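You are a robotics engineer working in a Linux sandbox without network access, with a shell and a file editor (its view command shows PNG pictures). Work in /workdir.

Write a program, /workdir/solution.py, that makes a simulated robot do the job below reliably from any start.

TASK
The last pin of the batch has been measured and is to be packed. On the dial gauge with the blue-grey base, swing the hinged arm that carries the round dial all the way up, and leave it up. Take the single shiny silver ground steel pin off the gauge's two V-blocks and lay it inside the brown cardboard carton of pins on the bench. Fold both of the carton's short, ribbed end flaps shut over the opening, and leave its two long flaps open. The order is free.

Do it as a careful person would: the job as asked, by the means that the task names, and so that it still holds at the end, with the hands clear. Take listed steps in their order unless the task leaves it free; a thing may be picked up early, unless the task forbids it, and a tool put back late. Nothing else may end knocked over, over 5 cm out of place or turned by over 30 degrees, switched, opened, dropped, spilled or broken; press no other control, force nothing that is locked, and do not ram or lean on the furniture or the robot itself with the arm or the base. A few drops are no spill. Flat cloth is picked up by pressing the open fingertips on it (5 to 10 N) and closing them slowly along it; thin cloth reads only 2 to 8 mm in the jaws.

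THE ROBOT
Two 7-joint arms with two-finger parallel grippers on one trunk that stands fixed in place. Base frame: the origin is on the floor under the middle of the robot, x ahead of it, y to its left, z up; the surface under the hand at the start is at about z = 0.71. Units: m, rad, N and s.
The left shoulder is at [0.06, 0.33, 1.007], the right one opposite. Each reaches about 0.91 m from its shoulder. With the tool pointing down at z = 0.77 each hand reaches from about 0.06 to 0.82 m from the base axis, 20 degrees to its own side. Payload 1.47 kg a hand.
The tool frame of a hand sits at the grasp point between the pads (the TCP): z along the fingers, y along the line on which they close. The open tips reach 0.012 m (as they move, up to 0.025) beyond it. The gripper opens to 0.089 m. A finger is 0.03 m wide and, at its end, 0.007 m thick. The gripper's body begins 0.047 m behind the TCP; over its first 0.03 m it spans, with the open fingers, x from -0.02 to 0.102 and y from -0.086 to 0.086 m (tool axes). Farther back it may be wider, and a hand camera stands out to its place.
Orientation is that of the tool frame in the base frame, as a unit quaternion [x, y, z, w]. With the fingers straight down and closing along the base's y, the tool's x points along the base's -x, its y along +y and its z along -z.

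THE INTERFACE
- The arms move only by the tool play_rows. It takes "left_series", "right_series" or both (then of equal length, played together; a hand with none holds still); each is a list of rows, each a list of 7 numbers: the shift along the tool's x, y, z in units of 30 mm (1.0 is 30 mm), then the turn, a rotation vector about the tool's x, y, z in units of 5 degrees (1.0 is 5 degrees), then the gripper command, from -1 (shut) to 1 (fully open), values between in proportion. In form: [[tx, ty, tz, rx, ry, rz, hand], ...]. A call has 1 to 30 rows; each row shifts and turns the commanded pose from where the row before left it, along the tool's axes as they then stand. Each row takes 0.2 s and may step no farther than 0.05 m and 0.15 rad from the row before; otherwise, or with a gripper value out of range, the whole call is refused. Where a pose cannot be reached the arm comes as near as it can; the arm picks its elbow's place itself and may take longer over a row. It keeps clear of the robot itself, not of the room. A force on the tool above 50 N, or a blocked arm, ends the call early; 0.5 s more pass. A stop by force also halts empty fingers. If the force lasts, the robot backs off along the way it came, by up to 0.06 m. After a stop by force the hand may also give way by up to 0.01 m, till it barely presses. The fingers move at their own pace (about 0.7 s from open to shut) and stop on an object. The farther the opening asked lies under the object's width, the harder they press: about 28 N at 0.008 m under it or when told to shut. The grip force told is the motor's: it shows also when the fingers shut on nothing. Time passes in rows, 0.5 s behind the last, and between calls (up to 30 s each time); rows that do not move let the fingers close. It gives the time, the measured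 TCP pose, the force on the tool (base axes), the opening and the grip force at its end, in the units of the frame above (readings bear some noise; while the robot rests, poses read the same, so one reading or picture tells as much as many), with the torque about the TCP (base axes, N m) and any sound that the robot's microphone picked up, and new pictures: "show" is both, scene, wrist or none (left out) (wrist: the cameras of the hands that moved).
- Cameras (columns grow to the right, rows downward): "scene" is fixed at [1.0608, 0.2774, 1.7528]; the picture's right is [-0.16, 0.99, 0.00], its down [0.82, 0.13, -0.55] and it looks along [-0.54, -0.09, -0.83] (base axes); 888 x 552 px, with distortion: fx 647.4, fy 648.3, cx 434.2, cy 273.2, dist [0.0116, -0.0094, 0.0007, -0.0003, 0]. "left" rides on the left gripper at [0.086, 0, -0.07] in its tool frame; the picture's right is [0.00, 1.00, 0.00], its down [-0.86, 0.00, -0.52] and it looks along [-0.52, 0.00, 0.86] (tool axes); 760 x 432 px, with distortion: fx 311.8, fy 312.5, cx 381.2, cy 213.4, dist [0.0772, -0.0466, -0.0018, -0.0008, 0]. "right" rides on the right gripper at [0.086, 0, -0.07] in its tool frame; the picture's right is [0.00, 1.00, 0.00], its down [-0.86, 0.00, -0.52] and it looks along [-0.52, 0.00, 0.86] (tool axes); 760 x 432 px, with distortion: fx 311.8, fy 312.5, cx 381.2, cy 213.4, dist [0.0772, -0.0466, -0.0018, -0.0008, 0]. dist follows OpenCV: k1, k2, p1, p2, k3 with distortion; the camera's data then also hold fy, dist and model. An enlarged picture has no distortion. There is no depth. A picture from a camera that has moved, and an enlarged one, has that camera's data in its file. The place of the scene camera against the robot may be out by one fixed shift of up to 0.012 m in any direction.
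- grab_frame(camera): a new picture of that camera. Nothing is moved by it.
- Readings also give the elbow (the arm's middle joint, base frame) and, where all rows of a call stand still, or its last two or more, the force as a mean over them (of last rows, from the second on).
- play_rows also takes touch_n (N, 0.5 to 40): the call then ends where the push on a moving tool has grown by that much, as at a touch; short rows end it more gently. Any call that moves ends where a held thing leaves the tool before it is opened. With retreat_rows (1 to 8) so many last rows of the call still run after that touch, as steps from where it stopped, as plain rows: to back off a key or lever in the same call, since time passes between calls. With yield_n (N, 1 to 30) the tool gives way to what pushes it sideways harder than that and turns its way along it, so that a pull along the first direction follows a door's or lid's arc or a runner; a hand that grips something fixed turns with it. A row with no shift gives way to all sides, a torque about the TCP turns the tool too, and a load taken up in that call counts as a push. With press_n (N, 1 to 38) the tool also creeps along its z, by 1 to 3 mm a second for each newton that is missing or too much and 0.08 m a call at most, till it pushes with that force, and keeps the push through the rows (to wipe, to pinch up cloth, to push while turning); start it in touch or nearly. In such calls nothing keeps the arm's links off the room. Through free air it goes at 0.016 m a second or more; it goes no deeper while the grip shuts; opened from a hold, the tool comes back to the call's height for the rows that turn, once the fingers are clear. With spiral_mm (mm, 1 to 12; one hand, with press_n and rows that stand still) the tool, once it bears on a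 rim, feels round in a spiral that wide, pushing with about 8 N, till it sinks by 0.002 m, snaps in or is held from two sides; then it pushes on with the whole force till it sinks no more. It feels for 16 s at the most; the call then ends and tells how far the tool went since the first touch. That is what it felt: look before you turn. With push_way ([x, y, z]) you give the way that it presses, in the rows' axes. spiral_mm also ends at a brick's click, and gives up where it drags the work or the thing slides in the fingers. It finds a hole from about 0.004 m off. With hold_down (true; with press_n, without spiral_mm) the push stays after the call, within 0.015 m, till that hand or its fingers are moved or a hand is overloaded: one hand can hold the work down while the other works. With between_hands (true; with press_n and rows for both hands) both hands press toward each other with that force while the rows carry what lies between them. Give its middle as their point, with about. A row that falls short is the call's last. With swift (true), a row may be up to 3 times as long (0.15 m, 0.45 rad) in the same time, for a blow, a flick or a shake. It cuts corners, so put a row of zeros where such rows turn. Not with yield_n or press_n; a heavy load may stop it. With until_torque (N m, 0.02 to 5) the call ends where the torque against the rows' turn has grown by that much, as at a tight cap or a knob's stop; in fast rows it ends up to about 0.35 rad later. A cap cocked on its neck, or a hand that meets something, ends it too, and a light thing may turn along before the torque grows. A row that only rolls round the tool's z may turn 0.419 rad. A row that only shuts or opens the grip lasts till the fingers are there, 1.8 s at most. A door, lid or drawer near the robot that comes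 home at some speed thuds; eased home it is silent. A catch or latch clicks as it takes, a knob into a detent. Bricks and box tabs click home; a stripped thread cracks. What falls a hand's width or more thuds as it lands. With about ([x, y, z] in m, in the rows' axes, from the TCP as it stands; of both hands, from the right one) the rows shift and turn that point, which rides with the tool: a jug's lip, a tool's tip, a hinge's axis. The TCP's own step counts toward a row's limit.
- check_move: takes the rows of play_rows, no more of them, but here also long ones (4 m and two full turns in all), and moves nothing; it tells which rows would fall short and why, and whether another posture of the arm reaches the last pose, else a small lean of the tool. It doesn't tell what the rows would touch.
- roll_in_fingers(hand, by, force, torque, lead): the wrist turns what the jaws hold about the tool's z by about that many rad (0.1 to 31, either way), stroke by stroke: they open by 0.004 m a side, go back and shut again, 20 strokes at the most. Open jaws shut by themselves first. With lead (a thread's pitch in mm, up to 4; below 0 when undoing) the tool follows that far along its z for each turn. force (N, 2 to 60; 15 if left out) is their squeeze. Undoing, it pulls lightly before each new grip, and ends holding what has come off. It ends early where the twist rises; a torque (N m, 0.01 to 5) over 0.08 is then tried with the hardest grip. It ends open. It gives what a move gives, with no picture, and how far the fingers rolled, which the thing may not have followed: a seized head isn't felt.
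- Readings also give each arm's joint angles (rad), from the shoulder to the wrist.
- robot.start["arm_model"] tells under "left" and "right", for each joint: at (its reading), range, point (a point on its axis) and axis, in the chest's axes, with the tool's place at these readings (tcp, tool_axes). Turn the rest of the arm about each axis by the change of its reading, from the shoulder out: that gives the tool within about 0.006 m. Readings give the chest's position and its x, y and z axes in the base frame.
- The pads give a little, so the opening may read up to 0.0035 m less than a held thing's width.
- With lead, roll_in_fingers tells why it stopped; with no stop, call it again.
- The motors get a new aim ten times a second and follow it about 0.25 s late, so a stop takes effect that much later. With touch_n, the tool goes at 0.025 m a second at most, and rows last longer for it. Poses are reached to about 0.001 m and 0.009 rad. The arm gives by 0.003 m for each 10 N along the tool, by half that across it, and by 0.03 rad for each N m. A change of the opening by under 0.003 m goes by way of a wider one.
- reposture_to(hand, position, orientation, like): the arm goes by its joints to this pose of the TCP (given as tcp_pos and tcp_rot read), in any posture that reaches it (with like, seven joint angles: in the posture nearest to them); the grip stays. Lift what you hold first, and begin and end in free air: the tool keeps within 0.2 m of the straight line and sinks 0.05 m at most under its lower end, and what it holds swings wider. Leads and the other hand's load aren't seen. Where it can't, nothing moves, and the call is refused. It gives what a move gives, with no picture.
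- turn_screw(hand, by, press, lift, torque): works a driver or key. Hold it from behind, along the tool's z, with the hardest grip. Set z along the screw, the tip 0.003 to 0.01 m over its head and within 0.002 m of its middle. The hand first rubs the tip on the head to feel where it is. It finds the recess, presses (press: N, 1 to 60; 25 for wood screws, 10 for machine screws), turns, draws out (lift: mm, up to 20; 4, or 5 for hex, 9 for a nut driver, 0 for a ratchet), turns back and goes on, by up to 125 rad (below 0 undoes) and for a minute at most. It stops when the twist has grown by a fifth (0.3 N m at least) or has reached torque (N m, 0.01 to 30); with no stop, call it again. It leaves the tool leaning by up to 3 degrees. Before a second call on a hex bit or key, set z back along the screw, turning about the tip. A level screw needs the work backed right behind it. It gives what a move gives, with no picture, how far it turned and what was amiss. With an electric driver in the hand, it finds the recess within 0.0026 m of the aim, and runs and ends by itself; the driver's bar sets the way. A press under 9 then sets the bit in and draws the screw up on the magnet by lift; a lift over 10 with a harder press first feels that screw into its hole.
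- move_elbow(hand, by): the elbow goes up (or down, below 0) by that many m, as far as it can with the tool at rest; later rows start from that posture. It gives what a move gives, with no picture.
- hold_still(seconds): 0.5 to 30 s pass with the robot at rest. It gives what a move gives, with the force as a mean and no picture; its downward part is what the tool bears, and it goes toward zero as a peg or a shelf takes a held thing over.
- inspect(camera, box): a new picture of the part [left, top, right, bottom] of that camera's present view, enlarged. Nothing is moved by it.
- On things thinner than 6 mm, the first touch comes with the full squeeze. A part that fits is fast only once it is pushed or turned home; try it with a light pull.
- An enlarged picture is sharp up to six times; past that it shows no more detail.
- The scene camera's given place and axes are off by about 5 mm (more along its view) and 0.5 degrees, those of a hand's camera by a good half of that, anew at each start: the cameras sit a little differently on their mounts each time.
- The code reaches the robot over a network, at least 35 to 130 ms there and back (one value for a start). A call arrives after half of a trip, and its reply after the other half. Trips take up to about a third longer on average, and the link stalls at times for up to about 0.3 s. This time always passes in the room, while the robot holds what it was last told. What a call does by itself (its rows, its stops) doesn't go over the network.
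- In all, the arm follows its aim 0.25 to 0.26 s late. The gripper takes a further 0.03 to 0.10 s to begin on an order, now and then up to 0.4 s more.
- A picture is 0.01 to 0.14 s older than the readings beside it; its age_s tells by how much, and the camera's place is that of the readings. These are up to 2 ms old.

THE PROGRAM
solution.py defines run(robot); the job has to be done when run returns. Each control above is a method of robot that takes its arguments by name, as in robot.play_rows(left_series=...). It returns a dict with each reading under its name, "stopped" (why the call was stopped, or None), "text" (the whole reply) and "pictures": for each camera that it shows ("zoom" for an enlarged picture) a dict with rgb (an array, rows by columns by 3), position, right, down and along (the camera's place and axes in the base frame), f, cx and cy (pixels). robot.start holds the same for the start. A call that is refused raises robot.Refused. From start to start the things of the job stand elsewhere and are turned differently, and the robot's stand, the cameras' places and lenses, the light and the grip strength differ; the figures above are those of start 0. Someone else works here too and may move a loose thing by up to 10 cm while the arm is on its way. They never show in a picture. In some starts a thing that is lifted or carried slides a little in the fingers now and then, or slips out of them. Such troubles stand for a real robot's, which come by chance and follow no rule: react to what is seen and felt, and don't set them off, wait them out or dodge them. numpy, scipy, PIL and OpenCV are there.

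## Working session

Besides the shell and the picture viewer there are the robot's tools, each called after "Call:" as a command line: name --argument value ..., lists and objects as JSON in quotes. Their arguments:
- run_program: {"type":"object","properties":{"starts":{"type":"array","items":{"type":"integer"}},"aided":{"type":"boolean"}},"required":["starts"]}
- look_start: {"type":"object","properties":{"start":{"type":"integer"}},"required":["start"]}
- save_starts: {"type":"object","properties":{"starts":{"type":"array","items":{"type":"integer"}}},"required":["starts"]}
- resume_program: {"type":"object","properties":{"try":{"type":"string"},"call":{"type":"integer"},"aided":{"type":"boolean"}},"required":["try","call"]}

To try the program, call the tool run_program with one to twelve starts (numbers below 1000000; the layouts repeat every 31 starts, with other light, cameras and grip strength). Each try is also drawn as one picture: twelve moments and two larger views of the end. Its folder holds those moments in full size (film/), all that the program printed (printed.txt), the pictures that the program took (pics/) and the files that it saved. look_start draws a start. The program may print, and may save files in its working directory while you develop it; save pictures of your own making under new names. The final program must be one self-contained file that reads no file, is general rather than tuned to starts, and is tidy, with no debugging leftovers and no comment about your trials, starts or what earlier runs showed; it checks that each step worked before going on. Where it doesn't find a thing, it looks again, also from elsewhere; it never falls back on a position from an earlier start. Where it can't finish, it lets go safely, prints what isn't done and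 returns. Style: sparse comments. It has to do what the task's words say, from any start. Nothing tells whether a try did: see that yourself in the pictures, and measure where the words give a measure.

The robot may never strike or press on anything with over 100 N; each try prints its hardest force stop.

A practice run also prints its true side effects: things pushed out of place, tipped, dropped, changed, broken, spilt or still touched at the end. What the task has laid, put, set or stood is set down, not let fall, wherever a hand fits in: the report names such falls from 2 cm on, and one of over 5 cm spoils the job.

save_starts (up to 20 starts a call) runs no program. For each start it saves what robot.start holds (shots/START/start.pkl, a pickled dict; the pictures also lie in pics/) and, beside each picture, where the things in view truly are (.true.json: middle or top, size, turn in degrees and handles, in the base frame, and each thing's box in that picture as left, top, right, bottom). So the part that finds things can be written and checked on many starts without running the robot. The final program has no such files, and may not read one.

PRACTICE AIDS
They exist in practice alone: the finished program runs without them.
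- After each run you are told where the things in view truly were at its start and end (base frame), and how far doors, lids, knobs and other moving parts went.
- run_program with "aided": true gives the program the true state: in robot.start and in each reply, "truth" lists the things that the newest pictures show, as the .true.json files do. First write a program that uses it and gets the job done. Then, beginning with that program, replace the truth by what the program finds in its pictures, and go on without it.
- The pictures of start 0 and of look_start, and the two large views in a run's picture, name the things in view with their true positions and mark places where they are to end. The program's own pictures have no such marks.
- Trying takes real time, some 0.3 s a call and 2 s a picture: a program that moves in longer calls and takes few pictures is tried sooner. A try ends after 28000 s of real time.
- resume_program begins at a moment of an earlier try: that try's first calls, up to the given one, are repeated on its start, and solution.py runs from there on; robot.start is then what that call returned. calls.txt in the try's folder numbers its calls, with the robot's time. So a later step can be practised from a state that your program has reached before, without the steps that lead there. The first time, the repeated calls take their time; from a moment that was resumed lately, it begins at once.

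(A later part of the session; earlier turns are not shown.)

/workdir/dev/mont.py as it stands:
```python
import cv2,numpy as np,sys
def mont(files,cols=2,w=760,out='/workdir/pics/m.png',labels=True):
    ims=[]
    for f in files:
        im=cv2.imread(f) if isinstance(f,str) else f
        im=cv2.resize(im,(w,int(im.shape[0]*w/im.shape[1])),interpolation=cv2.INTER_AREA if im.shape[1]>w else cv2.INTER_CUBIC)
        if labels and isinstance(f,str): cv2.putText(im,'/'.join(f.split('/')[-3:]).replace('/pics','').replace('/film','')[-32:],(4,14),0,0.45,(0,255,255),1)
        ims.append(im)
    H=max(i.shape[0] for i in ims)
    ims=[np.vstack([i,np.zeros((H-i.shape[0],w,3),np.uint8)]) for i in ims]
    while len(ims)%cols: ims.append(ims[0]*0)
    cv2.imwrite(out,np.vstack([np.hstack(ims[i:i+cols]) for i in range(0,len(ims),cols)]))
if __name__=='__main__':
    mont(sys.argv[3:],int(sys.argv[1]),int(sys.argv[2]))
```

```bash
cd /workdir; cat src/b_hand.py src/c_plan.py
```

```text
# ---------------------------------------------------------------- arms

class Kinematics:
    STRETCH = 0.642

    def __init__(self, model, chest):
        self.at = np.array(model['at'])
        self.lo, self.hi = np.array(model['range']).T
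        self.points, self.axes = np.array(model['point']) + chest, unit(model['axis'])
        self.tcp = np.array(model['tcp']) + chest
        self.R = Rotation.from_matrix(np.array(model['tool_axes']).T).as_matrix()
        self.shoulder = self.points[0]

    def forward(self, q):
        R, t, points, axes = np.eye(3), np.zeros(3), [], []
        for point, axis, change in zip(self.points, self.axes, q - self.at):
            points.append(R @ point + t)
            axes.append(R @ axis)
            R = R @ cv2.Rodrigues(axis * change)[0]
            t = points[-1] - R @ point
        return R @ self.tcp + t, R @ self.R, np.array(points), np.array(axes)

    def inverse(self, pose, q, margin=0.15):
        """Joint angles near q that reach the pose, or None."""
        for _ in range(60):
            p, R, points, axes = self.forward(q)
            error = np.r_[pose[0] - p, 0.25 * cv2.Rodrigues(pose[1] @ R.T)[0].ravel()]
            size = np.linalg.norm(error)
            if size < 5e-4:
                return q
            J = np.vstack([np.cross(axes, p - points).T, 0.25 * axes.T])
            step = J.T @ np.linalg.solve(J @ J.T + 4e-4 * np.eye(6), error * min(1, 0.12 / size))
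            q = np.clip(q + step, self.lo + margin, self.hi - margin)
        return None

    def stretch(self, pose):
        """Distance from the shoulder to the wrist."""
        z = pose[1][:, 2]
        d = pose[0] - 0.247 * z - self.shoulder
        return np.hypot(d @ z, np.linalg.norm(np.cross(d, z)) - 0.076)

    def outward(self, point):
        return unit(flat(point - self.shoulder))

    def eased(self, pose, limit=0.625):
        """The pose, leaned away from the shoulder as far as the reach asks."""
        axis = np.cross(self.outward(pose[0]), Z)
        for lean in range(0, 62, 2):
            leaned = pose[0], turn(axis, lean) @ pose[1]
            if self.stretch(leaned) < limit:
                break
        return leaned

    def posture(self, way):
        """An elbow-up posture at the way's first pose from which all of it can be followed, or None."""
        way = subdivide(way, 0.05, 0.25)
        if max(map(self.stretch, way)) > self.STRETCH:
            return None
        p, R = way[0]
        out = self.outward(p - 0.2 * R[:, 2])
        swing = np.arctan2(out[1], out[0]) * self.axes[0, 2]
        found = [self.inverse(way[0], np.array([swing, 0.2, 0, 1.6, 0, 1.3, roll])) for roll in (0, 2, -2)]
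        for first in sorted((q for q in found if q is not None), key=lambda q: abs(q[2]) + 0.3 * abs(q[4])):
            q = first
            for pose in way[1:]:
                q = self.inverse(pose, q)
                if q is None:
                    break
            if q is not None and abs(first[2]) < 1.2 and abs(q[2]) < 1.2:
                return first
        return None


class Hand:
    FULL = 0.089

    def __init__(self, robot, side, readings):
        self.robot, self.side, self.readings = robot, side, readings
        self.kin = Kinematics(readings['arm_model'][side], np.array(readings['chest position']))
        self.aim = self.pose()
        self.grip = 1.0
        self.held = self.camera_fix = None

    def read(self, name):
        return np.array(self.readings[f'{self.side}_{name}'])

    def pose(self):
        return self.read('tcp_pos'), Rotation.from_quat(self.read('tcp_rot')).as_matrix()

    def width(self):
        return float(self.read('gripper_width'))

    def note(self, reply, aim):
        self.readings.update(reply)
        lost = reply['stopped'] or 'commanded pose is now' in reply['text'] or not self.is_at(aim, 0.008)
        self.aim = self.pose() if lost else aim
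        return reply['stopped']

    def is_at(self, pose, within=0.004):
        p, R = self.pose()
        return np.linalg.norm(p - pose[0]) < within and np.linalg.norm(rotvec(R.T @ pose[1])) < 10 * within

    def follow(self, way, step=0.03, angle=0.12, **guard):
        """Moves through the poses; returns why it stopped early, or None."""
        poses = subdivide([self.aim, *way], step, angle)
        rows = [[*(a[1].T @ (b[0] - a[0]) / 0.03).tolist(), *(np.degrees(rotvec(a[1].T @ b[1])) / 5).tolist(),
                 self.grip] for a, b in zip(poses, poses[1:])]
        for i in range(0, len(rows), 30):
            part = rows[i:i + 30]
            aim = poses[i + len(part)]
            stopped = self.note(self.robot.play_rows(**{f'{self.side}_series': part}, **guard), aim)
            if stopped or self.aim is not aim:
                return stopped or 'fell short'
        return None

    def move(self, way, **options):
        stopped = self.follow(way, **options)
        if stopped:
            raise Trouble(f'the {self.side} hand did not get through ({stopped})')

    def shift(self, by, **options):
        return self.follow([(self.aim[0] + by, self.aim[1])], **options)

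    def set_opening(self, opening):
        self.grip = float(np.clip(2 * opening / self.FULL - 1, -1, 1))
        self.follow([self.aim])

    def mean_force(self):
        self.note(self.robot.hold_still(seconds=0.8), self.aim)
        return self.read('ft_force')

    def rise(self):
        p, R = self.aim
        if p[2] < TRAVEL_Z - 0.01:
            heights = np.arange(p[2] + 0.04, TRAVEL_Z + 0.04, 0.04).clip(max=TRAVEL_Z)
            self.move([self.kin.eased((np.r_[p[:2], z], R), self.kin.STRETCH) for z in heights])

    def travel(self, way):
        """Goes through free air to the first pose of a way, in a posture that suits the rest of it."""
        self.rise()
        q = self.kin.posture(way)
        if q is None:
            raise Trouble(f'a pose is out of the {self.side} hand\'s reach')
        p, R = way[0]
        try:
            reply = self.robot.reposture_to(hand=self.side, position=p.tolist(), like=q.tolist(),
                                            orientation=Rotation.from_matrix(R).as_quat().tolist())
        except self.robot.Refused as reason:
            raise Trouble(f'the {self.side} arm found no way ({reason})')
        if self.note(reply, way[0]) or not self.is_at(way[0], 0.008):
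            raise Trouble(f'the {self.side} arm did not arrive ({reply["stopped"]})')

    def park(self):
        out = heading(50 * np.sign(self.kin.shoulder[1]))
        pose = flat(self.kin.shoulder) + 0.36 * out + 1.12 * Z, frame(-Z, out)
        if not self.is_at(pose, 0.01):
            self.travel([pose])


# ---------------------------------------------------------------- planning

Swing = namedtuple('Swing', 'hand opening squeeze approach arc')
Grasp = namedtuple('Grasp', 'hand opening approach strokes escape held score')
Fold = namedtuple('Fold', 'key hand approach sweep')
PIN_DEPTH, LIFT = 0.020, 0.007


def from_above(hand, pose, step=0.04):
    """A way that comes straight down to the pose from the travel height."""
    p, R = pose
    n = max(1, int(np.ceil((TRAVEL_Z - p[2]) / step)))
    heights = np.linspace(max(TRAVEL_Z, p[2] + 0.02), p[2], n + 1)[:-1]
    return [hand.kin.eased((np.r_[p[:2], z], R), hand.kin.STRETCH - 0.002) for z in heights] + [pose]


def plan_swing(hands, gauge, others):
    """Holds the knob, or the dial's case where the knob is out of reach; the grip turns on its own axis."""
    knob = [('knob', gauge.KNOB + 0.003 * X, 0.015, 0.044, 0.010, lean, 30, side)
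            for lean in (-8, -4, 0, 4) for side in (0, 16, -16)]
    dial = [('dial', gauge.DIAL, 0.008, Hand.FULL, 0.067, lean, 55, 0) for lean in (10, 20, 30, 40)]
    for (part, point, depth, opening, squeeze, lean, gain, side), hand in itertools.product(knob + dial, hands):
        def pose(angle):
            slip = lean + gain * angle / gauge.UP - angle
            R = gauge.R @ turn(-Y, angle) @ turn(X, side) @ turn(-Y, slip) @ frame(-Z, X)
            return gauge.swung(point, angle) - depth * R[:, 2], R
        p, R = pose(0)
        approach = from_above(hand, hand.kin.eased((p - 0.03 * R[:, 2], R), hand.kin.STRETCH)) + [(p, R)]
        angles = np.linspace(0, gauge.UP, 6)
        if max(hand.kin.stretch(pose(a)) for a in angles) > hand.kin.STRETCH:
            continue
        gaps = [clearance(np.vstack([gauge.cloud(a, part), others]), [pose(a)], opening) for a in angles]
        gaps.append(clearance(np.vstack([gauge.cloud(0), others]), subdivide(approach, 0.015, 0.1), opening))
        if min(gaps) > 0.004 and hand.kin.posture(approach + [pose(a) for a in angles]) is not None:
            return Swing(hand, opening, squeeze, approach, pose)
    raise Trouble('no hand can get at the gauge arm')


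def pin_in_world(held, pose):
    return Pin(pose[0] + pose[1] @ held.centre, pose[1] @ held.axis)


def pin_clearance(cloud, held, poses):
    least = 0.03
    for pose in poses:
        centre, axis = pin_in_world(held, pose)
        d = cloud - centre
        d -= np.clip(d @ axis, PIN_R - PIN_LEN / 2, PIN_LEN / 2 - PIN_R)[:, None] * axis
        least = min(least, np.linalg.norm(d, axis=1).min() - PIN_R)
    return least


def laying_pose(held, pin):
    """The tool pose that puts the held pin there, with the fingers pointing down."""
    R = frame(np.cross(pin.axis, np.cross(-Z, pin.axis)), pin.axis) @ \
        frame(np.cross(held.axis, np.cross(Z, held.axis)), held.axis).T
    return pin.centre - R @ held.centre, R


def escape_moves(pin, cloud):
    """Level moves (shift, twist), best first, after which the pin can go straight up; with the room they leave."""
    cloud = cloud[np.linalg.norm(flat(cloud - pin.centre), axis=1) < 0.22]
    itself, across, moves = Pin(np.zeros(3), pin.axis), np.cross(Z, pin.axis), []
    at_rest = pin_clearance(cloud, itself, [(pin.centre + LIFT * Z, np.eye(3))])
    for a, b, twist in itertools.product((0, 0.006, -0.006, 0.014, -0.014, 0.025, -0.025),
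                                         (0, 0.03, -0.03, 0.06, -0.06, 0.1, -0.1), (0, 10, -10, 20, -20)):
        start, shift = pin.centre + LIFT * Z, a * across + b * pin.axis
        level = [(start + t * shift, turn(Z, t * twist)) for t in (0.12, 0.3, 0.5, 0.75, 1)]
        near = pin_clearance(cloud, itself, level)
        if near < min(at_rest - 0.0005, 0.003):
            continue
        up = [(start + shift + h * Z, turn(Z, twist)) for h in np.arange(0, 0.2, 0.008)]
        room = pin_clearance(cloud, itself, up)
        cost = 0.02 * np.linalg.norm(shift) + 5e-5 * abs(twist) + 0.5 * max(0.003 - near, 0)
        if room > 0.001:
            moves.append((min(room, 0.008) - cost, shift, twist))
    return sorted(moves, key=lambda m: -m[0])[:40]


def plan_escape(hand, pose, pin, moves, cloud):
    """The first of the moves that the gripper has room for."""
    p, R = pose[0] + LIFT * Z, pose[1]
    at_rest = clearance(cloud, [pose], 2 * PIN_R)
    for score, shift, twist in moves:
        aside = pin.centre + shift + turn(Z, twist) @ (p - pin.centre), turn(Z, twist) @ R
        way = [(p, R)] + from_above(hand, aside)[::-1]
        if max(map(hand.kin.stretch, way)) <= hand.kin.STRETCH and \
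                clearance(cloud, subdivide(way, 0.012, 0.1), 2 * PIN_R) > min(0.6 * at_rest, 0.005):
            return score, way
    return -np.inf, None


def plan_packing(hand, held, carton):
    """A way down into the carton that lays the pin lengthwise on the others, or None."""
    cloud, options = carton.cloud(), []
    for sign, along, across in itertools.product((1, -1), np.linspace(-0.04, 0.04, 5), (0, 0.008, -0.008)):
        pin = Pin(carton.world([along, across, carton.FILL_Z + PIN_R]), sign * carton.R[:, 0])
        p, R = laying_pose(held, pin)
        stretch = hand.kin.stretch((p, R))
        if stretch < hand.kin.STRETCH - 0.003:
            facing = R[:, 0] @ hand.kin.outward(p)
            options.append((abs(along) + 3 * abs(across) + 3 * max(stretch - 0.615, 0) - 0.02 * facing, (p, R)))
    for _, (p, R) in sorted(options, key=lambda o: o[0]):
        way = from_above(hand, (p, R)) + [(p - 0.014 * Z, R)]
        poses = subdivide(way, 0.025, 0.1)
        if clearance(cloud, poses, 0.020) > 0.010 and pin_clearance(cloud, held, poses) > 0.015 \
                and hand.kin.posture(way) is not None:
            return way
    return None


def grasp_poses(hands, pin, cloud, raised):
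    """Collision-free grasps as (gap, cost, hand, pose, opening, distance from the pin's middle)."""
    down = np.cross(pin.axis, np.cross(-Z, pin.axis))
    leans = [(0, 0), (0, 15), (0, -15), (0, 30), (0, -30)] if raised else [(0, 0), (8, 0), (-8, 0), (0, 9), (0, -9)]
    spots = np.linspace(-0.036, 0.036, 13) if raised else np.linspace(-0.072, 0.072, 25)
    for hand, sign, (pitch, lean), along in itertools.product(hands, (1, -1), leans, spots):
        R = frame(down, sign * pin.axis) @ turn(Y, pitch) @ turn(X, lean)
        shallow = bool(pitch or lean) and not raised
        depth = PIN_DEPTH + 0.002 * shallow - 0.004 * raised
        pose = pin.centre + along * pin.axis - depth * R[:, 2], R
        stretch = hand.kin.stretch(pose)
        if stretch > hand.kin.STRETCH or (pitch and abs(along) > 0.055):
            continue
        cost = 0.03 * abs(along) + 0.006 * shallow + 2e-5 * abs(lean) + 0.08 * max(stretch - 0.62, 0) \
            + 0.0003 * (1 - R[:, 0] @ hand.kin.outward(pose[0]))
        for opening in (0.022,) if shallow and lean else (0.022, 0.027, 0.034):
            gap = min(clearance(cloud, [pose], opening), opening / 2 - PIN_R, 0.009)
            if gap > 0:
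                yield gap, cost, hand, pose, opening, along


def plan_grasp(hands, pin, cloud, gauge, carton):
    """The roomiest grasp, by preference one with which that hand also reaches into the carton.

    The pin sags when it is held near an end. There it is first drawn along its axis and then gripped anew.
    """
    raised = gauge.local(pin.centre)[2] > gauge.PLATE[1][2] + 3 * PIN_R
    itself = Pin(np.zeros(3), pin.axis)

    @functools.lru_cache(None)
    def after_feeding(feed):
        fed = Pin(pin.centre + feed * pin.axis, pin.axis)
        gaps = [pin_clearance(cloud, itself, [(c, np.eye(3))]) for c in (pin.centre, fed.centre)]
        falls = gauge.on_plate(pin.centre) and not gauge.on_plate(fed.centre, 0.010)
        if feed and (raised or falls or gaps[1] < min(gaps[0] - 0.001, 0.002)):
            return fed, []
        return fed, escape_moves(fed, cloud)

    options = []
    for gap, cost, hand, pose, opening, along in grasp_poses(hands, pin, cloud, raised):
        feeds = [along - np.sign(along) * left for left in (0, 0.012, 0.024) if left < abs(along) - 0.02]
        for feed in feeds + [0.0] * int(abs(along) < 0.037):
            extra = 0.002 * bool(feed) + 0.05 * abs(along - feed) + 0.3 * max(abs(along - feed) - 0.025 - 0.011 * raised, 0)
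            options.append((gap, cost + extra, hand, pose, opening, round(feed, 3)))
    best, best_score, packs = None, -np.inf, {}
    for gap, cost, hand, pose, opening, feed in sorted(options, key=lambda o: o[1] - o[0]):
        if gap - cost + 0.008 <= best_score:
            break
        fed, moves = after_feeding(feed)
        if not moves or gap - cost + moves[0][0] <= best_score:
            continue
        held = Pin((fed.centre - pose[0]) @ pose[1], pin.axis @ pose[1])
        key = hand.side, *np.round(held.centre, 3), *np.round(held.axis * np.sign(held.axis[0]), 2)
        if key not in packs:
            packs[key] = plan_packing(hand, held, carton) is not None
        cost += 0 if packs[key] else 0.004
        approach = from_above(hand, pose)
        count = int(np.ceil(abs(feed) / 0.031))
        strokes = [(pose[0] + feed / count * pin.axis, pose[1]) for _ in range(count)]
        drawn = strokes[:1]
        gap = min(gap, clearance(cloud, subdivide(approach, 0.012, 0.1), opening),
                  clearance(cloud, subdivide([pose] + drawn, 0.012, 0.1), opening))
        if gap <= 0 or gap - cost + moves[0][0] <= best_score:
            continue
        room, escape = plan_escape(hand, pose, fed, moves, cloud)
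        if gap - cost + room > best_score and hand.kin.posture(approach + drawn + escape) is not None:
            best_score = gap - cost + room
            best = Grasp(hand, opening, approach, strokes, escape, held, best_score)
    return best


def plan_fold(hands, carton, i, others, failed):
    """The shut fingers slip under the flap's edge, lift it and sweep it over to just short of shut."""
    cloud, flap = np.vstack([carton.cloud(without=i), others]), carton.flap_cloud(i, 0.004)
    out = carton.R @ carton.FLAPS[i][0]
    length, half = carton.FLAPS[i][3:]
    start = carton.angles[i]
    below = unit(carton.on_flap(i, length, 0, start + 1) - carton.on_flap(i, length, 0, start - 1))

    def pose(angle, hand, bearing, lean, roll):
        entering = np.interp(angle, [75, 125], [0, 1])
        radius = length - 0.024 + 0.013 * entering * (abs(bearing) < 45)
        side = np.clip(bearing / 60, -1, 1) * (half - 0.011) * entering
        tip = carton.on_flap(i, radius, side, angle)
        first = frame(-Z - np.tan(np.radians(lean)) * turn(Z, bearing) @ out, Z) @ turn(Z, roll)
        last = hand.kin.eased((tip + 0.024 * Z, frame(-Z, out * np.sign(first[:, 0] @ out))), 0.632)
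        R = blend((tip, first), last, np.interp(angle, [65, 165], [1, 0]))[1]
        return tip - tip_reach(0) * R[:, 2], R

    options = []
    bearings = {side * b for b in (0, 30, 60, 90, 96, 102, 110) for side in (1, -1)}
    for choice in itertools.product(hands, sorted(bearings), (48, 38), (0, 20, -20)):
        hand, bearing, lean, roll = choice
        p, R = pose(start, *choice)
        stretch = hand.kin.stretch((p + 0.03 * below, R))
        if stretch < hand.kin.STRETCH:
            options.append((abs(bearing) / 100 + (48 - lean) / 30 + abs(roll) / 100 + 0.3 * stretch
                            + 12 * max(stretch - 0.59, 0) + 2 * failed.count((i, hand.side, bearing)), choice))
    options.sort(key=lambda o: o[0])
    for need, (_, choice) in itertools.product((0.016, 0.006), options):
        hand, bearing = choice[:2]
        p, R = pose(start, *choice)
        depths = [d for d in np.arange(0.015, 0.045, 0.003) if clearance(flap, [(p + d * below, R)], 0.0) > 0.001]
        if not depths:
            continue
        under = p + depths[0] * below, R
        entry = under[0] - 0.045 * R[:, 2] + 0.014 * unit(flat(-R[:, 2])) + 0.005 * below, R
        approach = from_above(hand, entry) + [under]
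        if clearance(cloud, approach, 0.0) < need or clearance(flap, subdivide(approach[:-1], 0.015, 1), 0.0) < 0.008:
            continue
        sweep = [pose(a, *choice) for a in np.linspace(start, 14, 2 + int(start / 12))]
        whole = sweep + [(sweep[-1][0] - 0.018 * Z, sweep[-1][1])]
        if clearance(cloud, whole, 0.0) > need and hand.kin.posture(approach + whole) is not None:
            return Fold((i, hand.side, bearing), hand, approach, sweep)
    raise Trouble('no hand can get under a short flap')


def viewpoint(hand, target, height, roll=0.0, ahead=0.0):
    """The tool points at the target from that height, rolled about its axis; ahead tips the camera's view up."""
    out = hand.kin.outward(target)
    for lean in range(0, 62, 3):
        R = turn(np.cross(out, Z), lean) @ frame(-Z, turn(Z, roll) @ out)
        pose = target - R[:, 2] * (target[2] - height) / R[2, 2], R @ turn(Y, ahead)
        if hand.kin.stretch(pose) < 0.62:
            break
    return pose
```

```bash
cd /workdir; cat src/d_view.py src/e_find.py
```

```text
# ---------------------------------------------------------------- pictures

class View:
    """A picture with its camera. Colours are log ratios, taken relative to the bench in that picture."""

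    def __init__(self, picture, hand=None):
        self.hand = hand
        self.given = np.array(picture['position'], float), \
            Rotation.from_matrix(np.column_stack([picture[k] for k in ('right', 'down', 'along')])).as_matrix()
        self.focal = np.array([picture['f'], picture.get('fy', picture['f'])])
        self.middle = np.array([picture['cx'], picture['cy']])
        self.dist = np.array(picture.get('dist', np.zeros(5)), float)
        self.correct(np.zeros(6) if hand is None or hand.camera_fix is None else hand.camera_fix)
        rgb = np.log(cv2.GaussianBlur(np.asarray(picture['rgb'], np.float32), (0, 0), 0.7) + 4)
        self.size = np.array(rgb.shape[1::-1])
        self.open = self.unblocked()
        bench = box_points([0.40, -0.4, BENCH_Z], [0.90, 0.8, BENCH_Z + 1e-4], 0.015)
        bench = bench[self.sees(bench)]
        maps = rgb[..., 2] - rgb[..., 0], rgb[..., 1] - (rgb[..., 0] + rgb[..., 2]) / 2, rgb.mean(2)
        self.blue, self.green, self.light = (
            m - mode(self.sample(m, bench) if len(bench) > 200 else m[::6, ::6]) for m in maps)

    def paintwork(self):
        """How much each pixel looks like the gauge's blue-grey paint."""
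        return ramp(self.blue, 0.07, 0.17) * ramp(self.blue, 0.46, 0.34) * ramp(np.abs(self.green), 0.08, 0.04) \
            * ramp(self.light, 0.65, 0.4) * self.open

    def card(self):
        """How much each pixel looks like brown card."""
        return ramp(self.blue, -0.13, -0.29) * ramp(np.abs(self.green + 0.12 * self.blue), 0.10, 0.06) * self.open

    def correct(self, fix):
        p, R = self.given
        self.position, self.R = p + R @ fix[:3], R @ cv2.Rodrigues(np.array(fix[3:]))[0]

    def unblocked(self):
        """Where the hand's own fingers do not hide the view."""
        mask = np.ones(self.size[::-1], np.uint8)
        if self.hand:
            p, R = self.hand.pose()
            for (lo, hi), side in itertools.product(list(zip(*gripper_boxes(self.hand.width())[:2]))[:4], (1, -1)):
                corners = box_points(lo - 0.003, hi + 0.003, 0.01) * [1, side, 1]
                paint(mask, self.project(p + corners @ R.T), 0)
            if self.hand.held:
                paint(mask, self.project(pin_in_world(self.hand.held, (p, R)).cloud()), 0)
                mask = cv2.erode(mask, np.ones((9, 9)))
        return mask

    def project(self, points):
        c = (np.asarray(points, float) - self.position) @ self.R
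        x, y = np.moveaxis(c[..., :2] / np.maximum(c[..., 2:], 1e-3), -1, 0)
        k1, k2, p1, p2, k3 = self.dist
        r = np.minimum(x * x + y * y, 2.2)
        bent = x * k + 2 * p1 * x * y + p2 * (r + 2 * x * x), y * k + p1 * (r + 2 * y * y) + 2 * p2 * x * y
        return np.stack(bent, -1) * self.focal + self.middle

    def sample(self, image, points):
        return pixels(image, self.project(points))

    def sees(self, points):
        return self.sample(self.open.astype(np.float32), points) > 0.99


def pixels(image, uv):
    """The image at these places, zero outside it."""
    uv = np.clip(uv, -5, 5000).astype(np.float32)
    rows = uv.reshape(-1, uv.shape[-2], 2)
    return cv2.remap(image, rows, None, cv2.INTER_LINEAR).reshape(uv.shape[:-1])


def paint(image, uv, value):
    """Fills the convex hull of these places."""
    hull = cv2.convexHull(np.rint(np.clip(uv, -3000, 3000) * 16).astype(np.int32))
    cv2.fillConvexPoly(image, hull, value, shift=4)


def mode(values):
    """The middle of the densest third of the values."""
    v = np.sort(values, axis=None)
    n = len(v) // 3
    return v[np.argmin(v[n:] - v[:len(v) - n]) + n // 2]


def ramp(values, a, b):
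    return np.clip((values - a) / (b - a), 0, 1)


# ---------------------------------------------------------------- fitting models to pictures

Edges = namedtuple('Edges', 'weights normals found tried')
Fit = namedtuple('Fit', 'values camera_fix share')
CAMERA_SPREAD = np.repeat([0.003, 0.005], 3)


def covered(view, solids, grow=0):
    image = np.zeros(view.size[::-1], np.float32)
    for solid in solids:
        paint(image, view.project(solid), 1)
    return cv2.dilate(image, np.ones((2 * grow + 1,) * 2))


def outline(view, solids, spacing):
    """Places along the outlines of convex solids as weights of their corners, and each one's outward normal."""
    corners, first, weights, ahead = np.vstack(solids), 0, [], []
    unit_weights = np.eye(len(corners))
    for solid in solids:
        hull = first + cv2.convexHull(view.project(solid).astype(np.float32), returnPoints=False).ravel()
        first += len(solid)
        for a, b in zip(hull, np.roll(hull, -1)):
            count = int(np.linalg.norm(corners[b] - corners[a]) / spacing)
            for t in (np.arange(count) + 1) / (count + 1):
                weights.append((1 - t) * unit_weights[a] + t * unit_weights[b])
                ahead.append(0.01 * (corners[b] - corners[a]))
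    weights = np.array(weights)
    tangents = view.project(weights @ corners + ahead) - view.project(weights @ corners) + 1e-9
    return weights, unit(tangents[:, ::-1] * [1, -1])


def match_edges(view, signal, solids, hiding, reach, spacing):
    """Looks across the outline of the solids for the place where the signal steps down."""
    weights, normals = outline(view, solids, spacing)
    uv = view.project(weights @ np.vstack(solids))
    steps = np.arange(-reach - 3, reach + 3.1, 0.5)
    lines = uv[:, None] + steps[:, None] * normals[:, None]
    free = pixels(view.open * (1 - covered(view, hiding, 1)), lines) > 0.99
    usable = free[:, np.abs(steps) < 4].all(1) & (pixels(covered(view, solids), uv + 4 * normals) < 0.01)
    profile = pixels(signal, lines)
    kernel = np.float32([[1, 1, 1, 1, 1, 0, -1, -1, -1, -1, -1]]) / 5
    drop = cv2.filter2D(profile, -1, kernel) * cv2.erode(free.astype(np.uint8), np.ones((1, 11)))
    best = 6 + np.argmax((drop * (1 - 0.3 * np.abs(steps) / reach))[:, 6:-6], axis=1)
    rows = np.arange(len(best))
    window = best[:, None] + np.arange(-4, 5)
    fall = np.maximum(-np.gradient(profile, axis=1)[rows[:, None], window], 0) ** 2 + 1e-12
    found = uv + normals * ((fall * steps[window]).sum(1) / fall.sum(1))[:, None]
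    good = usable & (drop[rows, best] > 0.35)
    return Edges(weights[good], normals[good], found[good], usable.sum())


def fit_edges(views, signal_of, model, values, spread, reaches, spacing):
    """Adjusts the values until the model's outline lies on the edges in the views.

    The model gives its solids and those that hide them. A hand camera that is not calibrated yet is fitted too.
    """
    count, hands = len(values), {view.hand for view in views}
    hand = next(iter(hands))
    mount = len(hands) == 1 and hand is not None and hand.camera_fix is None
    prior = np.r_[values, np.zeros(6 * mount)]
    spread = np.r_[spread, CAMERA_SPREAD][:len(prior)]

    def misses(x):
        now = prior + x * spread
        corners = np.vstack(model(now[:count])[0])
        for view in views * mount:
            view.correct(now[count:])
        return np.concatenate([((view.project(e.weights @ corners) - e.found) * e.normals).sum(1)
                               for view, e in zip(views, edges)])

    def costs(x):
        miss = misses(x)
        return np.r_[np.sign(miss) * np.sqrt(np.log1p((miss / max(reach / 4, 0.8)) ** 2)), x]

    x = np.zeros(len(prior))
    for view in views * mount:
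        view.correct(x[count:])
    for reach in reaches:
        solids, hiding = model((prior + x * spread)[:count])
        edges = [match_edges(view, signal_of(view), solids, hiding, reach, spacing) for view in views]
        x = least_squares(costs, x, x_scale='jac', max_nfev=12).x
    confirmed = (np.abs(misses(x)) < 0.6 * reaches[-1]).sum()
    now = prior + x * spread
    return Fit(now[:count], now[count:] if mount else None, confirmed / max(sum(e.tried for e in edges), 60))


def level_grid(lo, hi, z, step):
    x, y = np.meshgrid(np.arange(lo[0], hi[0], step), np.arange(lo[1], hi[1], step))
    return np.stack([x, y, np.full_like(x, z)], -1)


def search(grid, layers, yaws, count, apart):
    """The best (score, x, y, yaw) for a pattern on a level grid.

    Each layer is a map over the grid and the rectangles (weight, x0, x1, y0, y1) that are summed on it.
    """
    step = grid[0, 1, 0] - grid[0, 0, 0]
    size = 2 + int(max(np.hypot(max(-x0, x1), max(-y0, y1)) for _, boxes in layers for _, x0, x1, y0, y1 in boxes) / step)
    offsets = level_grid([-size * step] * 2, [(size + 0.5) * step] * 2, 0, step)
    scores = np.zeros((len(yaws), *grid.shape[:2]), np.float32)
    for score, yaw in zip(scores, yaws):
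        u, v, _ = np.moveaxis(offsets @ turn(Z, yaw), -1, 0)
        for image, boxes in layers:
            kernel = sum(w * ramp(np.minimum(u - x0, x1 - u), -step / 2, step / 2)
                         * ramp(np.minimum(v - y0, y1 - v), -step / 2, step / 2) for w, x0, x1, y0, y1 in boxes)
            score += cv2.filter2D(np.float32(image), -1, np.float32(kernel * step ** 2), borderType=cv2.BORDER_CONSTANT)
    top, found = scores.max(0), []
    for _ in range(count):
        i, j = np.unravel_index(np.argmax(top), top.shape)
        found.append((top[i, j], *grid[i, j, :2], yaws[np.argmax(scores[:, i, j])]))
        top[np.linalg.norm(grid - grid[i, j], axis=-1) < apart] = -np.inf
    return found


def evidence(views, signal_of, grid):
    """The signal summed over the views, and how many of them see each place."""
    seen = [view.sees(grid) for view in views]
    return sum(view.sample(signal_of(view), grid) * s for view, s in zip(views, seen)), sum(seen)


def around(half_x, half_y, weight):
    return weight, -half_x, half_x, -half_y, half_y


def footprint(box, margin, weight):
    lo, hi = box
    return weight, lo[0] - margin, hi[0] + margin, lo[1] - margin, hi[1] + margin


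# ---------------------------------------------------------------- finding the things

WORK_AREA = [0.20, -0.95], [1.00, 0.95]


def gauge_guesses(views, lo, hi, step, yaw_step):
    """Likely gauges, best first: a painted plate of the right size with two bare blocks on it."""
    plate, blocks = (level_grid(lo, hi, Gauge.HINGE_Z + box[1][2] - 0.003, step) for box in (Gauge.PLATE, Gauge.BLOCKS[0]))
    painted, seen = evidence(views, lambda view: view.paintwork, plate)
    layers = [(painted, [footprint(Gauge.PLATE, 0, 72), footprint(Gauge.PLATE, 0.03, -36)]),
              (seen, [footprint(Gauge.PLATE, 0, -7)]),
              (evidence(views, lambda view: view.paintwork, blocks)[0],
               [footprint(box, margin, weight) for box in Gauge.BLOCKS for margin, weight in ((0, -180), (0.006, 90))])]
    return [Gauge(*pose) for score, *pose in search(plate, layers, np.arange(-180, 180, yaw_step), 3, 0.15) if score > 0.2]


def gauge_likeness(views, gauge, angle):
    """How well the painted and the bare parts of this gauge match the views, from -1 to 1."""
    total = area = 0
    for view in views:
        plate, bare = covered(view, [gauge.plate_solid()]), covered(view, gauge.block_solids() + gauge.arm_solids(angle))
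        total += (plate * view.open * (1 - 2 * bare) * (2 * view.paintwork - 1)).sum()
        area += (plate * view.open).sum()
    return total / max(area, 1)


def arm_is_up(views, gauge):
    return gauge_likeness(views, gauge, gauge.UP) > gauge_likeness(views, gauge, 0)


def find_gauge(views, near):
    """The gauge in one hand's close views of a place, or None. This also calibrates that hand's camera."""
    for guess in gauge_guesses(views, near[:2] - 0.22, near[:2] + 0.22, 0.003, 3.0)[:1]:
        angle = guess.UP * arm_is_up(views, guess)
        fit = fit_edges(views, lambda view: view.paintwork,
                        lambda pose: ([Gauge(*pose).plate_solid()], Gauge(*pose).fittings(angle)),
                        guess.pose, [0.02, 0.02, 5], (8, 4, 2.5), 0.004)
        if fit.share > 0.5:
            if fit.camera_fix is not None and len(views) > 2:
                views[0].hand.camera_fix = fit.camera_fix
            return Gauge(*fit.values)
    return None


def pin_maps(view, gauge, hiding):
    """How much each pixel looks like the pin's brown ends, like its bright middle, and like anything bare."""
    free = view.open * (1 - covered(view, hiding, 1))
    plate = covered(view, [gauge.plate_solid()])
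    bench = (1 - cv2.dilate(plate, np.ones((5, 5)))) * (np.abs(view.blue) < 0.1) + 1e-3
    tint = view.blue - cv2.blur(np.float32(bench * np.clip(view.blue, -0.1, 0.1)), (61, 61)) / cv2.blur(np.float32(bench), (61, 61))
    brown = ramp(tint, -0.035, -0.10) * ramp(tint, -0.50, -0.36) * ramp(np.abs(view.green), 0.10, 0.06)
    bare = np.maximum(brown, cv2.erode(plate, np.ones((3, 3))) * ramp(view.blue, 0.15, 0.05))
    bright = ramp(view.light - cv2.blur(view.light, (31, 31)), 0.05, 0.25) * (1 - brown)
    return [np.float32(free * m) for m in ((brown + bare) / 2 - 0.35, np.maximum(bare - brown / 2, bright) - 0.35, bare)]


def find_pin(views, gauge, hiding, near, extent, heights):
    """The pin near a place, its axis at one of these heights; or None."""
    maps, options = [pin_maps(view, gauge, hiding) for view in views], []
    weight, half = 1 / (0.65 * 0.008 * PIN_LEN * len(views)), PIN_LEN / 2
    patterns = ([around(half, 0.004, weight), around(0.023, 0.004, -weight)], [around(0.023, 0.004, weight)],
                [around(half + 0.012, 0.014, -0.4 * weight), around(half + 0.002, 0.008, 0.4 * weight)])
    for z in heights:
        grid = level_grid(near[:2] - extent, near[:2] + extent, z, 0.002)
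        layers = [(sum(view.sample(m[k], grid) for view, m in zip(views, maps)), p) for k, p in enumerate(patterns)]
        options.append((*search(grid, layers, np.arange(0, 180, 2.0), 1, 0)[0], z))
    score, x, y, yaw, z = max(options)

    def pin_at(v):
        return Pin(np.array(v[:3]), heading(v[3]) * np.cos(v[4]) + Z * np.sin(v[4]))

    def fit(freedom):
        return fit_edges(views, lambda view: -view.blue / 0.2, lambda v: ([pin_at(v).solid()], hiding),
                         [x, y, z, yaw, 0], [0.005, 0.005, 0.01 * freedom, 3, 0.15 * freedom], (5, 3, 2.5), 0.002)
    best = fit(0.001)
    if len(views) > 1:
        leaning = fit(1)
        if leaning.share > best.share + 0.08:
            best = leaning
    find_pin.debug = score, best.share
    return pin_at(best.values) if score > 0.2 and best.share > 0.35 else None


def fit_carton(views, carton, reaches=(16, 8, 4), slack=3):
    """The carton fitted to its outline, and the share of the outline that was confirmed."""
    fit = fit_edges(views, lambda view: view.card, lambda v: (Carton(*v[:3], v[3:]).solids(), []),
                    np.r_[carton.pose, carton.angles], [0.03, 0.03, 10] + [slack] * 4, reaches, 0.008)
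    return Carton(*fit.values[:3], fit.values[3:]), fit.share


def find_carton(views, angles):
    """The best fit for a carton with its flaps at about these angles anywhere on the bench."""
    grid = level_grid(*WORK_AREA, 0.83, 0.01)
    card, seen = evidence(views, lambda view: view.card, grid)
    back, front = (0.145 + 0.1 * np.clip(-np.cos(np.radians(a)), 0, 1) for a in angles[:2])
    body = [(12, -back, front, -0.08, 0.08), around(0.146, 0.115, 12), around(0.146, 0.08, -12)]
    clear = [(-8, -back - 0.06, front + 0.06, -0.17, 0.17), (8, -back, front, -0.08, 0.08),
             around(0.146, 0.17, 8), around(0.146, 0.08, -8)]
    places = search(grid, [(card - 0.4 * seen, body), (card - 0.2 * seen, clear)], np.arange(0, 360, 6.0), 2, 0.1)
    return max((fit_carton(views, Carton(x, y, yaw + flip, angles), (24, 12, 6, 4), 1)
                for _, x, y, yaw in places for flip in (0, 180)), key=lambda f: f[1])


def flap_angle(views, carton, i):
    """The angle at which a short flap best accounts for card outside the carton or over the striped pins in it."""
    angles = np.arange(0, 190, 3.0)
    scores = np.zeros(len(angles))
    body, *flaps = carton.solids()
    del flaps[i]
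    for view in views:
        free = view.open * (1 - covered(view, flaps, 2))
        outside = 1 - covered(view, [body], 2)
        pins = covered(view, [carton.level(carton.FILL_Z)]) * covered(view, [carton.level(carton.RIM_Z)])
        smooth = ramp(cv2.morphologyEx(view.light, cv2.MORPH_OPEN, np.ones((11, 11))), -0.6, -0.25)
        gain = free * (outside * (view.card - 0.4) + pins * (smooth - 0.5))
        scores += [(gain * covered(view, [carton.flap_corners(i, a)])).sum() for a in angles]
    return angles[np.argmax(scores)]


def pin_lies_in(views, carton):
    """Whether a pin lies lengthwise across the stripes that the others make."""
    grid = level_grid(0.012 - carton.HALF, carton.HALF - 0.012, carton.FILL_Z + PIN_R, 0.002)
    scores = []
    for view in views:
        unbroken = ramp(cv2.erode(view.sample(view.light, carton.world(grid)), np.ones((1, 8))), -0.7, -0.2)
        pattern = [around(0.07, 0.003, 1190), around(0.07, 0.016, -600), around(0.07, 0.009, 600)]
        scores.append(search(grid, [(unbroken, pattern)], np.arange(-40, 41, 2.0), 1, 0)[0][0])
    pin_lies_in.debug = scores
    return max(scores) > 0.35
```

```bash
cd /workdir; cat dev/job_aided.py dev/data.py dev/build_aided.sh
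```

```text
import pickle
OUT=[]
def print(*a): OUT.append(' '.join(map(str,a)))
class Job:
    def __init__(self, robot):
        self.robot, self.readings = robot, dict(robot.start)
        self.hands = [Hand(robot, side, self.readings) for side in ('left', 'right')]
        self.T={}; self.learn(robot.start); self.log=[]
    def learn(self,rep):
        for x in rep['truth']: self.T[x['name']+('_top' if 'top' in x else '')]=x
    def snap(self,hand,tag,target=None,zoom=1.7):
        rep=self.robot.grab_frame(camera=hand.side); self.learn(rep); pic=rep['pictures'][hand.side]
        e=dict(tag=tag,side=hand.side,pose=hand.pose(),width=hand.width(),pic=pic,truth=rep['truth'])
        if target is not None:
            u,v=View(pic).project(target); a,b=380/zoom,216/zoom
            u=np.clip(u,a,760-a); v=np.clip(v,b,432-b)
            e['zoom']=self.robot.inspect(camera=hand.side,box=[int(u-a),int(v-b),int(u+a),int(v+b)])['pictures']['zoom']
        self.log.append(e)
    def state(self):
        T=self.T
        self.gauge=Gauge(*T['comparator arm']['pivot'][:2],0)
        o=np.array(T['pin carton outer short flap']['pivot']); i=np.array(T['pin carton inner short flap']['pivot'])
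        self.carton=Carton(*((o+i)/2)[:2],np.degrees(np.arctan2(*(i-o)[1::-1])),[T['pin carton %s flap'%k]['now'] for k in('outer short','inner short','taped','plain')])
        p=T['ground steel pin']; self.pin=Pin(np.array(p['centre']),heading(p['yaw'])); self.arm=T['comparator arm']['now']
    def nearest(self,p): return min(self.hands,key=lambda h:np.linalg.norm(h.kin.shoulder-p))
    def use(self,hand):
        for h in self.hands:
            if h is not hand: h.park()
        return hand
    def look_gauge(self,tag):
        c=self.gauge.fixed([0.055,0,-0.045]); h=self.use(self.nearest(c)); h.set_opening(h.FULL)
        for roll in (-85,0,85):
            h.travel([viewpoint(h,c,TRAVEL_Z,roll)]); self.snap(h,tag,c)
        self.state()
    def look_carton(self,tag,h=None):
        c=self.carton.centre+0.8*Z; h=self.use(h or self.nearest(c))
        if h.width()<0.008 or h.width()>0.016: h.set_opening(h.FULL)
        h.travel([viewpoint(h,c,1.12,0,6)]); self.snap(h,tag); self.state()
    def raise_arm(self):
        w=plan_swing(self.hands,self.gauge,np.vstack([self.carton.cloud(),self.pin.cloud()])); h=self.use(w.hand)
        h.set_opening(w.opening); h.travel(w.approach+[w.arc(a) for a in (25,50,75,100)])
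        h.move(w.approach[1:-1]); h.move(w.approach[-1:],step=0.006,touch_n=8)
        f0=h.mean_force(); h.set_opening(w.squeeze); print('held',h.width(),h.read('grasp_force'),h.mean_force()-f0)
        for a in (0,32,64):
            print(' ',h.follow([w.arc(b) for b in np.linspace(a,a+32,9)[1:]]),h.read('ft_force')-f0,h.width())
        print(' ',h.follow([w.arc(b) for b in np.linspace(96,103,8)[1:]],touch_n=6),h.read('ft_force')-f0)
        h.set_opening(w.opening); p,R=h.aim; h.move([(p-0.05*R[:,2],R)],step=0.012); h.rise()
    def pick(self,g):
        h=self.use(g.hand); h.set_opening(g.opening); h.travel(g.approach+g.strokes[:1]+g.escape)
        k=len(g.approach)-3
        h.move(g.approach[1:k]); self.snap(h,'pregrasp'); p,R=g.approach[-1]
        h.move(g.approach[k:-1]+[(p+0.035*Z,R)],step=0.015)
        print('down',h.follow([(p,R)],step=0.005,touch_n=5),h.pose()[0]-p)
        f0=h.mean_force(); t0=h.read('ft_torque'); h.set_opening(0); print('grip',h.width(),h.read('grasp_force'),h.mean_force()-f0)
        for stroke in g.strokes:
            print(' draw',h.follow([stroke],step=0.005,touch_n=8),h.read('ft_force')-f0)
            h.set_opening(g.opening); print(' back',h.follow([(p,R)],step=0.005,touch_n=5),h.read('ft_force')-f0); self.snap(h,'fed'); q=self.T['ground steel pin']; print('  pin',(np.array(q['centre'])-p)@R,q['yaw'])
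            h.set_opening(0); print(' regrip',h.width())
        print(' ',h.follow(g.escape[:2],step=0.005,angle=0.04),h.read('ft_force')-f0); print(' ',h.follow(g.escape[2:],step=0.015))
        print('lifted',h.width(),h.mean_force()-f0,(h.read('ft_torque')-t0)@h.pose()[1],g.held.centre); self.snap(h,'held'); p=self.T['ground steel pin']; print(p['centre'],p['tilt'],pin_in_world(g.held,h.pose()).centre)
    def lay(self,h,way):
        h.travel(way); h.move(way[1:2]); self.snap(h,'prelay')
        p,R=way[-2]
        h.move(way[2:-2]+[(p+0.02*Z,R)],step=0.015)
        print('lay',h.follow(way[-1:],step=0.003,touch_n=3),h.pose()[0]-p,h.read('ft_force'))
        h.set_opening(0.020); h.shift(0.03*Z,step=0.008); h.move(way[-3::-1])
    def move_pin(self):
        for _ in range(3):
            cloud=np.vstack([self.gauge.cloud(self.arm),self.carton.cloud()]+([self.gauge.plate_cloud()] if self.pin.centre[2]<0.73 else []))
            g=plan_grasp(self.hands,self.pin,cloud,self.gauge,self.carton); h=g.hand
            self.pick(g)
            way=plan_packing(h,g.held,self.carton)
            if way:
                self.look_carton('carry',h); self.lay(h,plan_packing(h,g.held,self.carton)); self.look_carton('packed',h); return
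            spot=self.gauge.fixed([-0.03,-0.24,0])*[1,1,0]+(BENCH_Z+PIN_R)*Z
            p,R=laying_pose(g.held,Pin(spot,X*np.sign(g.held.axis[0])))
            self.lay(h,from_above(h,(p,R))+[(p-0.01*Z,R)])
            h.set_opening(h.FULL); h=self.use(self.hands[1])
            for roll in (-85,0,85):
                h.travel([viewpoint(h,spot,TRAVEL_Z,roll)]); self.snap(h,'bench',spot)
            self.state(); print('relay',spot,self.pin)
    def fold(self,i):
        f=plan_fold(self.hands,self.carton,i,np.vstack([self.gauge.cloud(self.arm),trunk_cloud()]),[]); h=self.use(f.hand); print(f.key)
        h.set_opening(0); h.travel(f.approach+f.sweep); self.snap(h,'prefold')
        h.move(f.approach[1:-2],step=0.02); print(' ',h.follow(f.approach[-2:],step=0.005,touch_n=4),h.read('ft_force'))
        print(' ',h.follow(f.sweep,step=0.014),h.read('ft_force'))
        p,R=h.aim
        print(' ',h.follow([(p-0.026*Z,R)],step=0.002,touch_n=3),(h.pose()[0]+tip_reach(0)*h.pose()[1][:,2])[2],h.read('ft_force'),[l for l in self.readings['text'].split('\n') if 'heard' in l])
        h.shift(0.03*Z,step=0.015); h.rise()
        c0=self.carton.pose; self.look_carton('folded'); print('  carton moved',self.carton.pose-c0,self.carton.angles)
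def run(robot):
    np.set_printoptions(precision=4,suppress=True)
    j=Job(robot); j.state()
    try:
        for h in j.hands: h.park()
        rep=robot.grab_frame(camera='scene'); j.log.append(dict(tag='parked',side='scene',pic=rep['pictures']['scene'],truth=rep['truth']))
        j.look_carton('carton'); j.look_gauge('down')
        up=plan_grasp(j.hands,j.pin,np.vstack([j.gauge.cloud(100),j.carton.cloud()]),j.gauge,j.carton)
        down=plan_grasp(j.hands,j.pin,np.vstack([j.gauge.cloud(0),j.carton.cloud()]),j.gauge,j.carton)
        print('scores',up and round(up.score,4),down and round(down.score,4))
        if j.pin.centre[2]>0.79 or (down and (up is None or down.score>up.score+0.004)):
            j.move_pin(); j.look_gauge('empty'); j.raise_arm(); j.look_gauge('up')
        else:
            j.raise_arm(); j.look_gauge('up'); j.move_pin()
        j.fold(0); j.fold(1)
    except Trouble as e: print('TROUBLE',e)
    except Exception:
        import traceback; print(traceback.format_exc())
    pickle.dump(j.log,open('log.pkl','wb')); open('out.txt','w').write('\n'.join(OUT)+'\n')
import pickle,glob,os,re,json,numpy as np,cv2,sys
sys.path.insert(0,'/workdir/dev')
from mont import mont
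from lay import layout,start
RUNS=sorted(os.path.dirname(f) for f in glob.glob('/workdir/runs/*/log.pkl'))
def log(r): return pickle.load(open(r+'/log.pkl','rb'))
def num(r): return int(re.search(r'start(\d+)',r).group(1))
def bgr(p): return np.ascontiguousarray(p['rgb'][...,::-1])
np.set_printoptions(precision=4,suppress=True,linewidth=170)
def source(*fs):
    return '\n'.join(open(f'/workdir/src/{f}').read() for f in sorted(os.listdir('/workdir/src')) if f.endswith('.py') and f[0] in 'abcdefg')
exec(compile(source(),'src','exec'))
class FakeHand:
    def __init__(s,pose,width,fix=None): s._p,s._w,s.camera_fix,s.held=pose,width,fix,(Pin(np.array([0,0,.02]),X) if .009<width<.015 else None)
    def pose(s): return s._p
    def width(s): return s._w
def view(e,key='pic',fix=None):
    v=View(e[key],FakeHand(e['pose'],e['width'],fix) if e['side']!='scene' else None); v.rgb=e[key]['rgb']; return v
def start_views(s):
    d=start(s); out=[]
    for c in ('scene','left','right'):
        v=View(d['pictures'][c],None if c=='scene' else Hand(None,c,d)); v.rgb=d['pictures'][c]['rgb']; out.append(v)
    return out
def truth(s):
    L=layout(s%31); return Gauge(*L['gauge']),Carton(L['carton'][0],L['carton'][1],np.degrees(L['carton'][2]),[170,178,136,99]),Pin(*L['pin'])
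def jet(a,lo,hi): return cv2.applyColorMap((255*np.clip((a-lo)/(hi-lo),0,1)).astype(np.uint8),cv2.COLORMAP_JET)
def overlay(v,signal,solids,hiding,reach,spacing,k=2,base=None):
    im=cv2.resize((255*(v.rgb[...,::-1]/255.)**.8).astype(np.uint8) if base is None else base,None,fx=k,fy=k,interpolation=cv2.INTER_CUBIC)
    w,n=outline(v,solids,spacing/2); f=lambda p:tuple(np.rint((p+.5)*k-.5).astype(int).tolist())
    for p in v.project(w@np.vstack(solids)): cv2.circle(im,f(p),1,(255,255,0),-1)
    e=match_edges(v,signal,solids,hiding,reach,spacing)
    for p in e.found: cv2.circle(im,f(p),2,(255,0,255),-1)
    return im
def state(e,s,last):
    for x in e['truth']: last[x['name']+('_top' if 'top' in x else '')]=x
    T=last; g=Gauge(*T['comparator arm']['pivot'][:2],0)
    o=np.array(T['pin carton outer short flap']['pivot']); i=np.array(T['pin carton inner short flap']['pivot'])
    c=Carton(*((o+i)/2)[:2],np.degrees(np.arctan2(*(i-o)[1::-1])),[T['pin carton %s flap'%k]['now'] for k in('outer short','inner short','taped','plain')])
    p=T['ground steel pin']; return g,T['comparator arm']['now'],c,Pin(np.array(p['centre']),heading(p['yaw']))
def entries(r):
    last=dict(layout(num(r)%31)['T']); out=[]
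    for e in log(r):
        e['gauge'],e['arm'],e['carton'],e['pin']=state(e,0,last); out.append(e)
    return out
cd /workdir/src; cat a_geom.py b_hand.py c_plan.py ../dev/cam.py ../dev/job_aided.py | sed 's/Rot\.from/Rotation.from/' > ../solution.py
```

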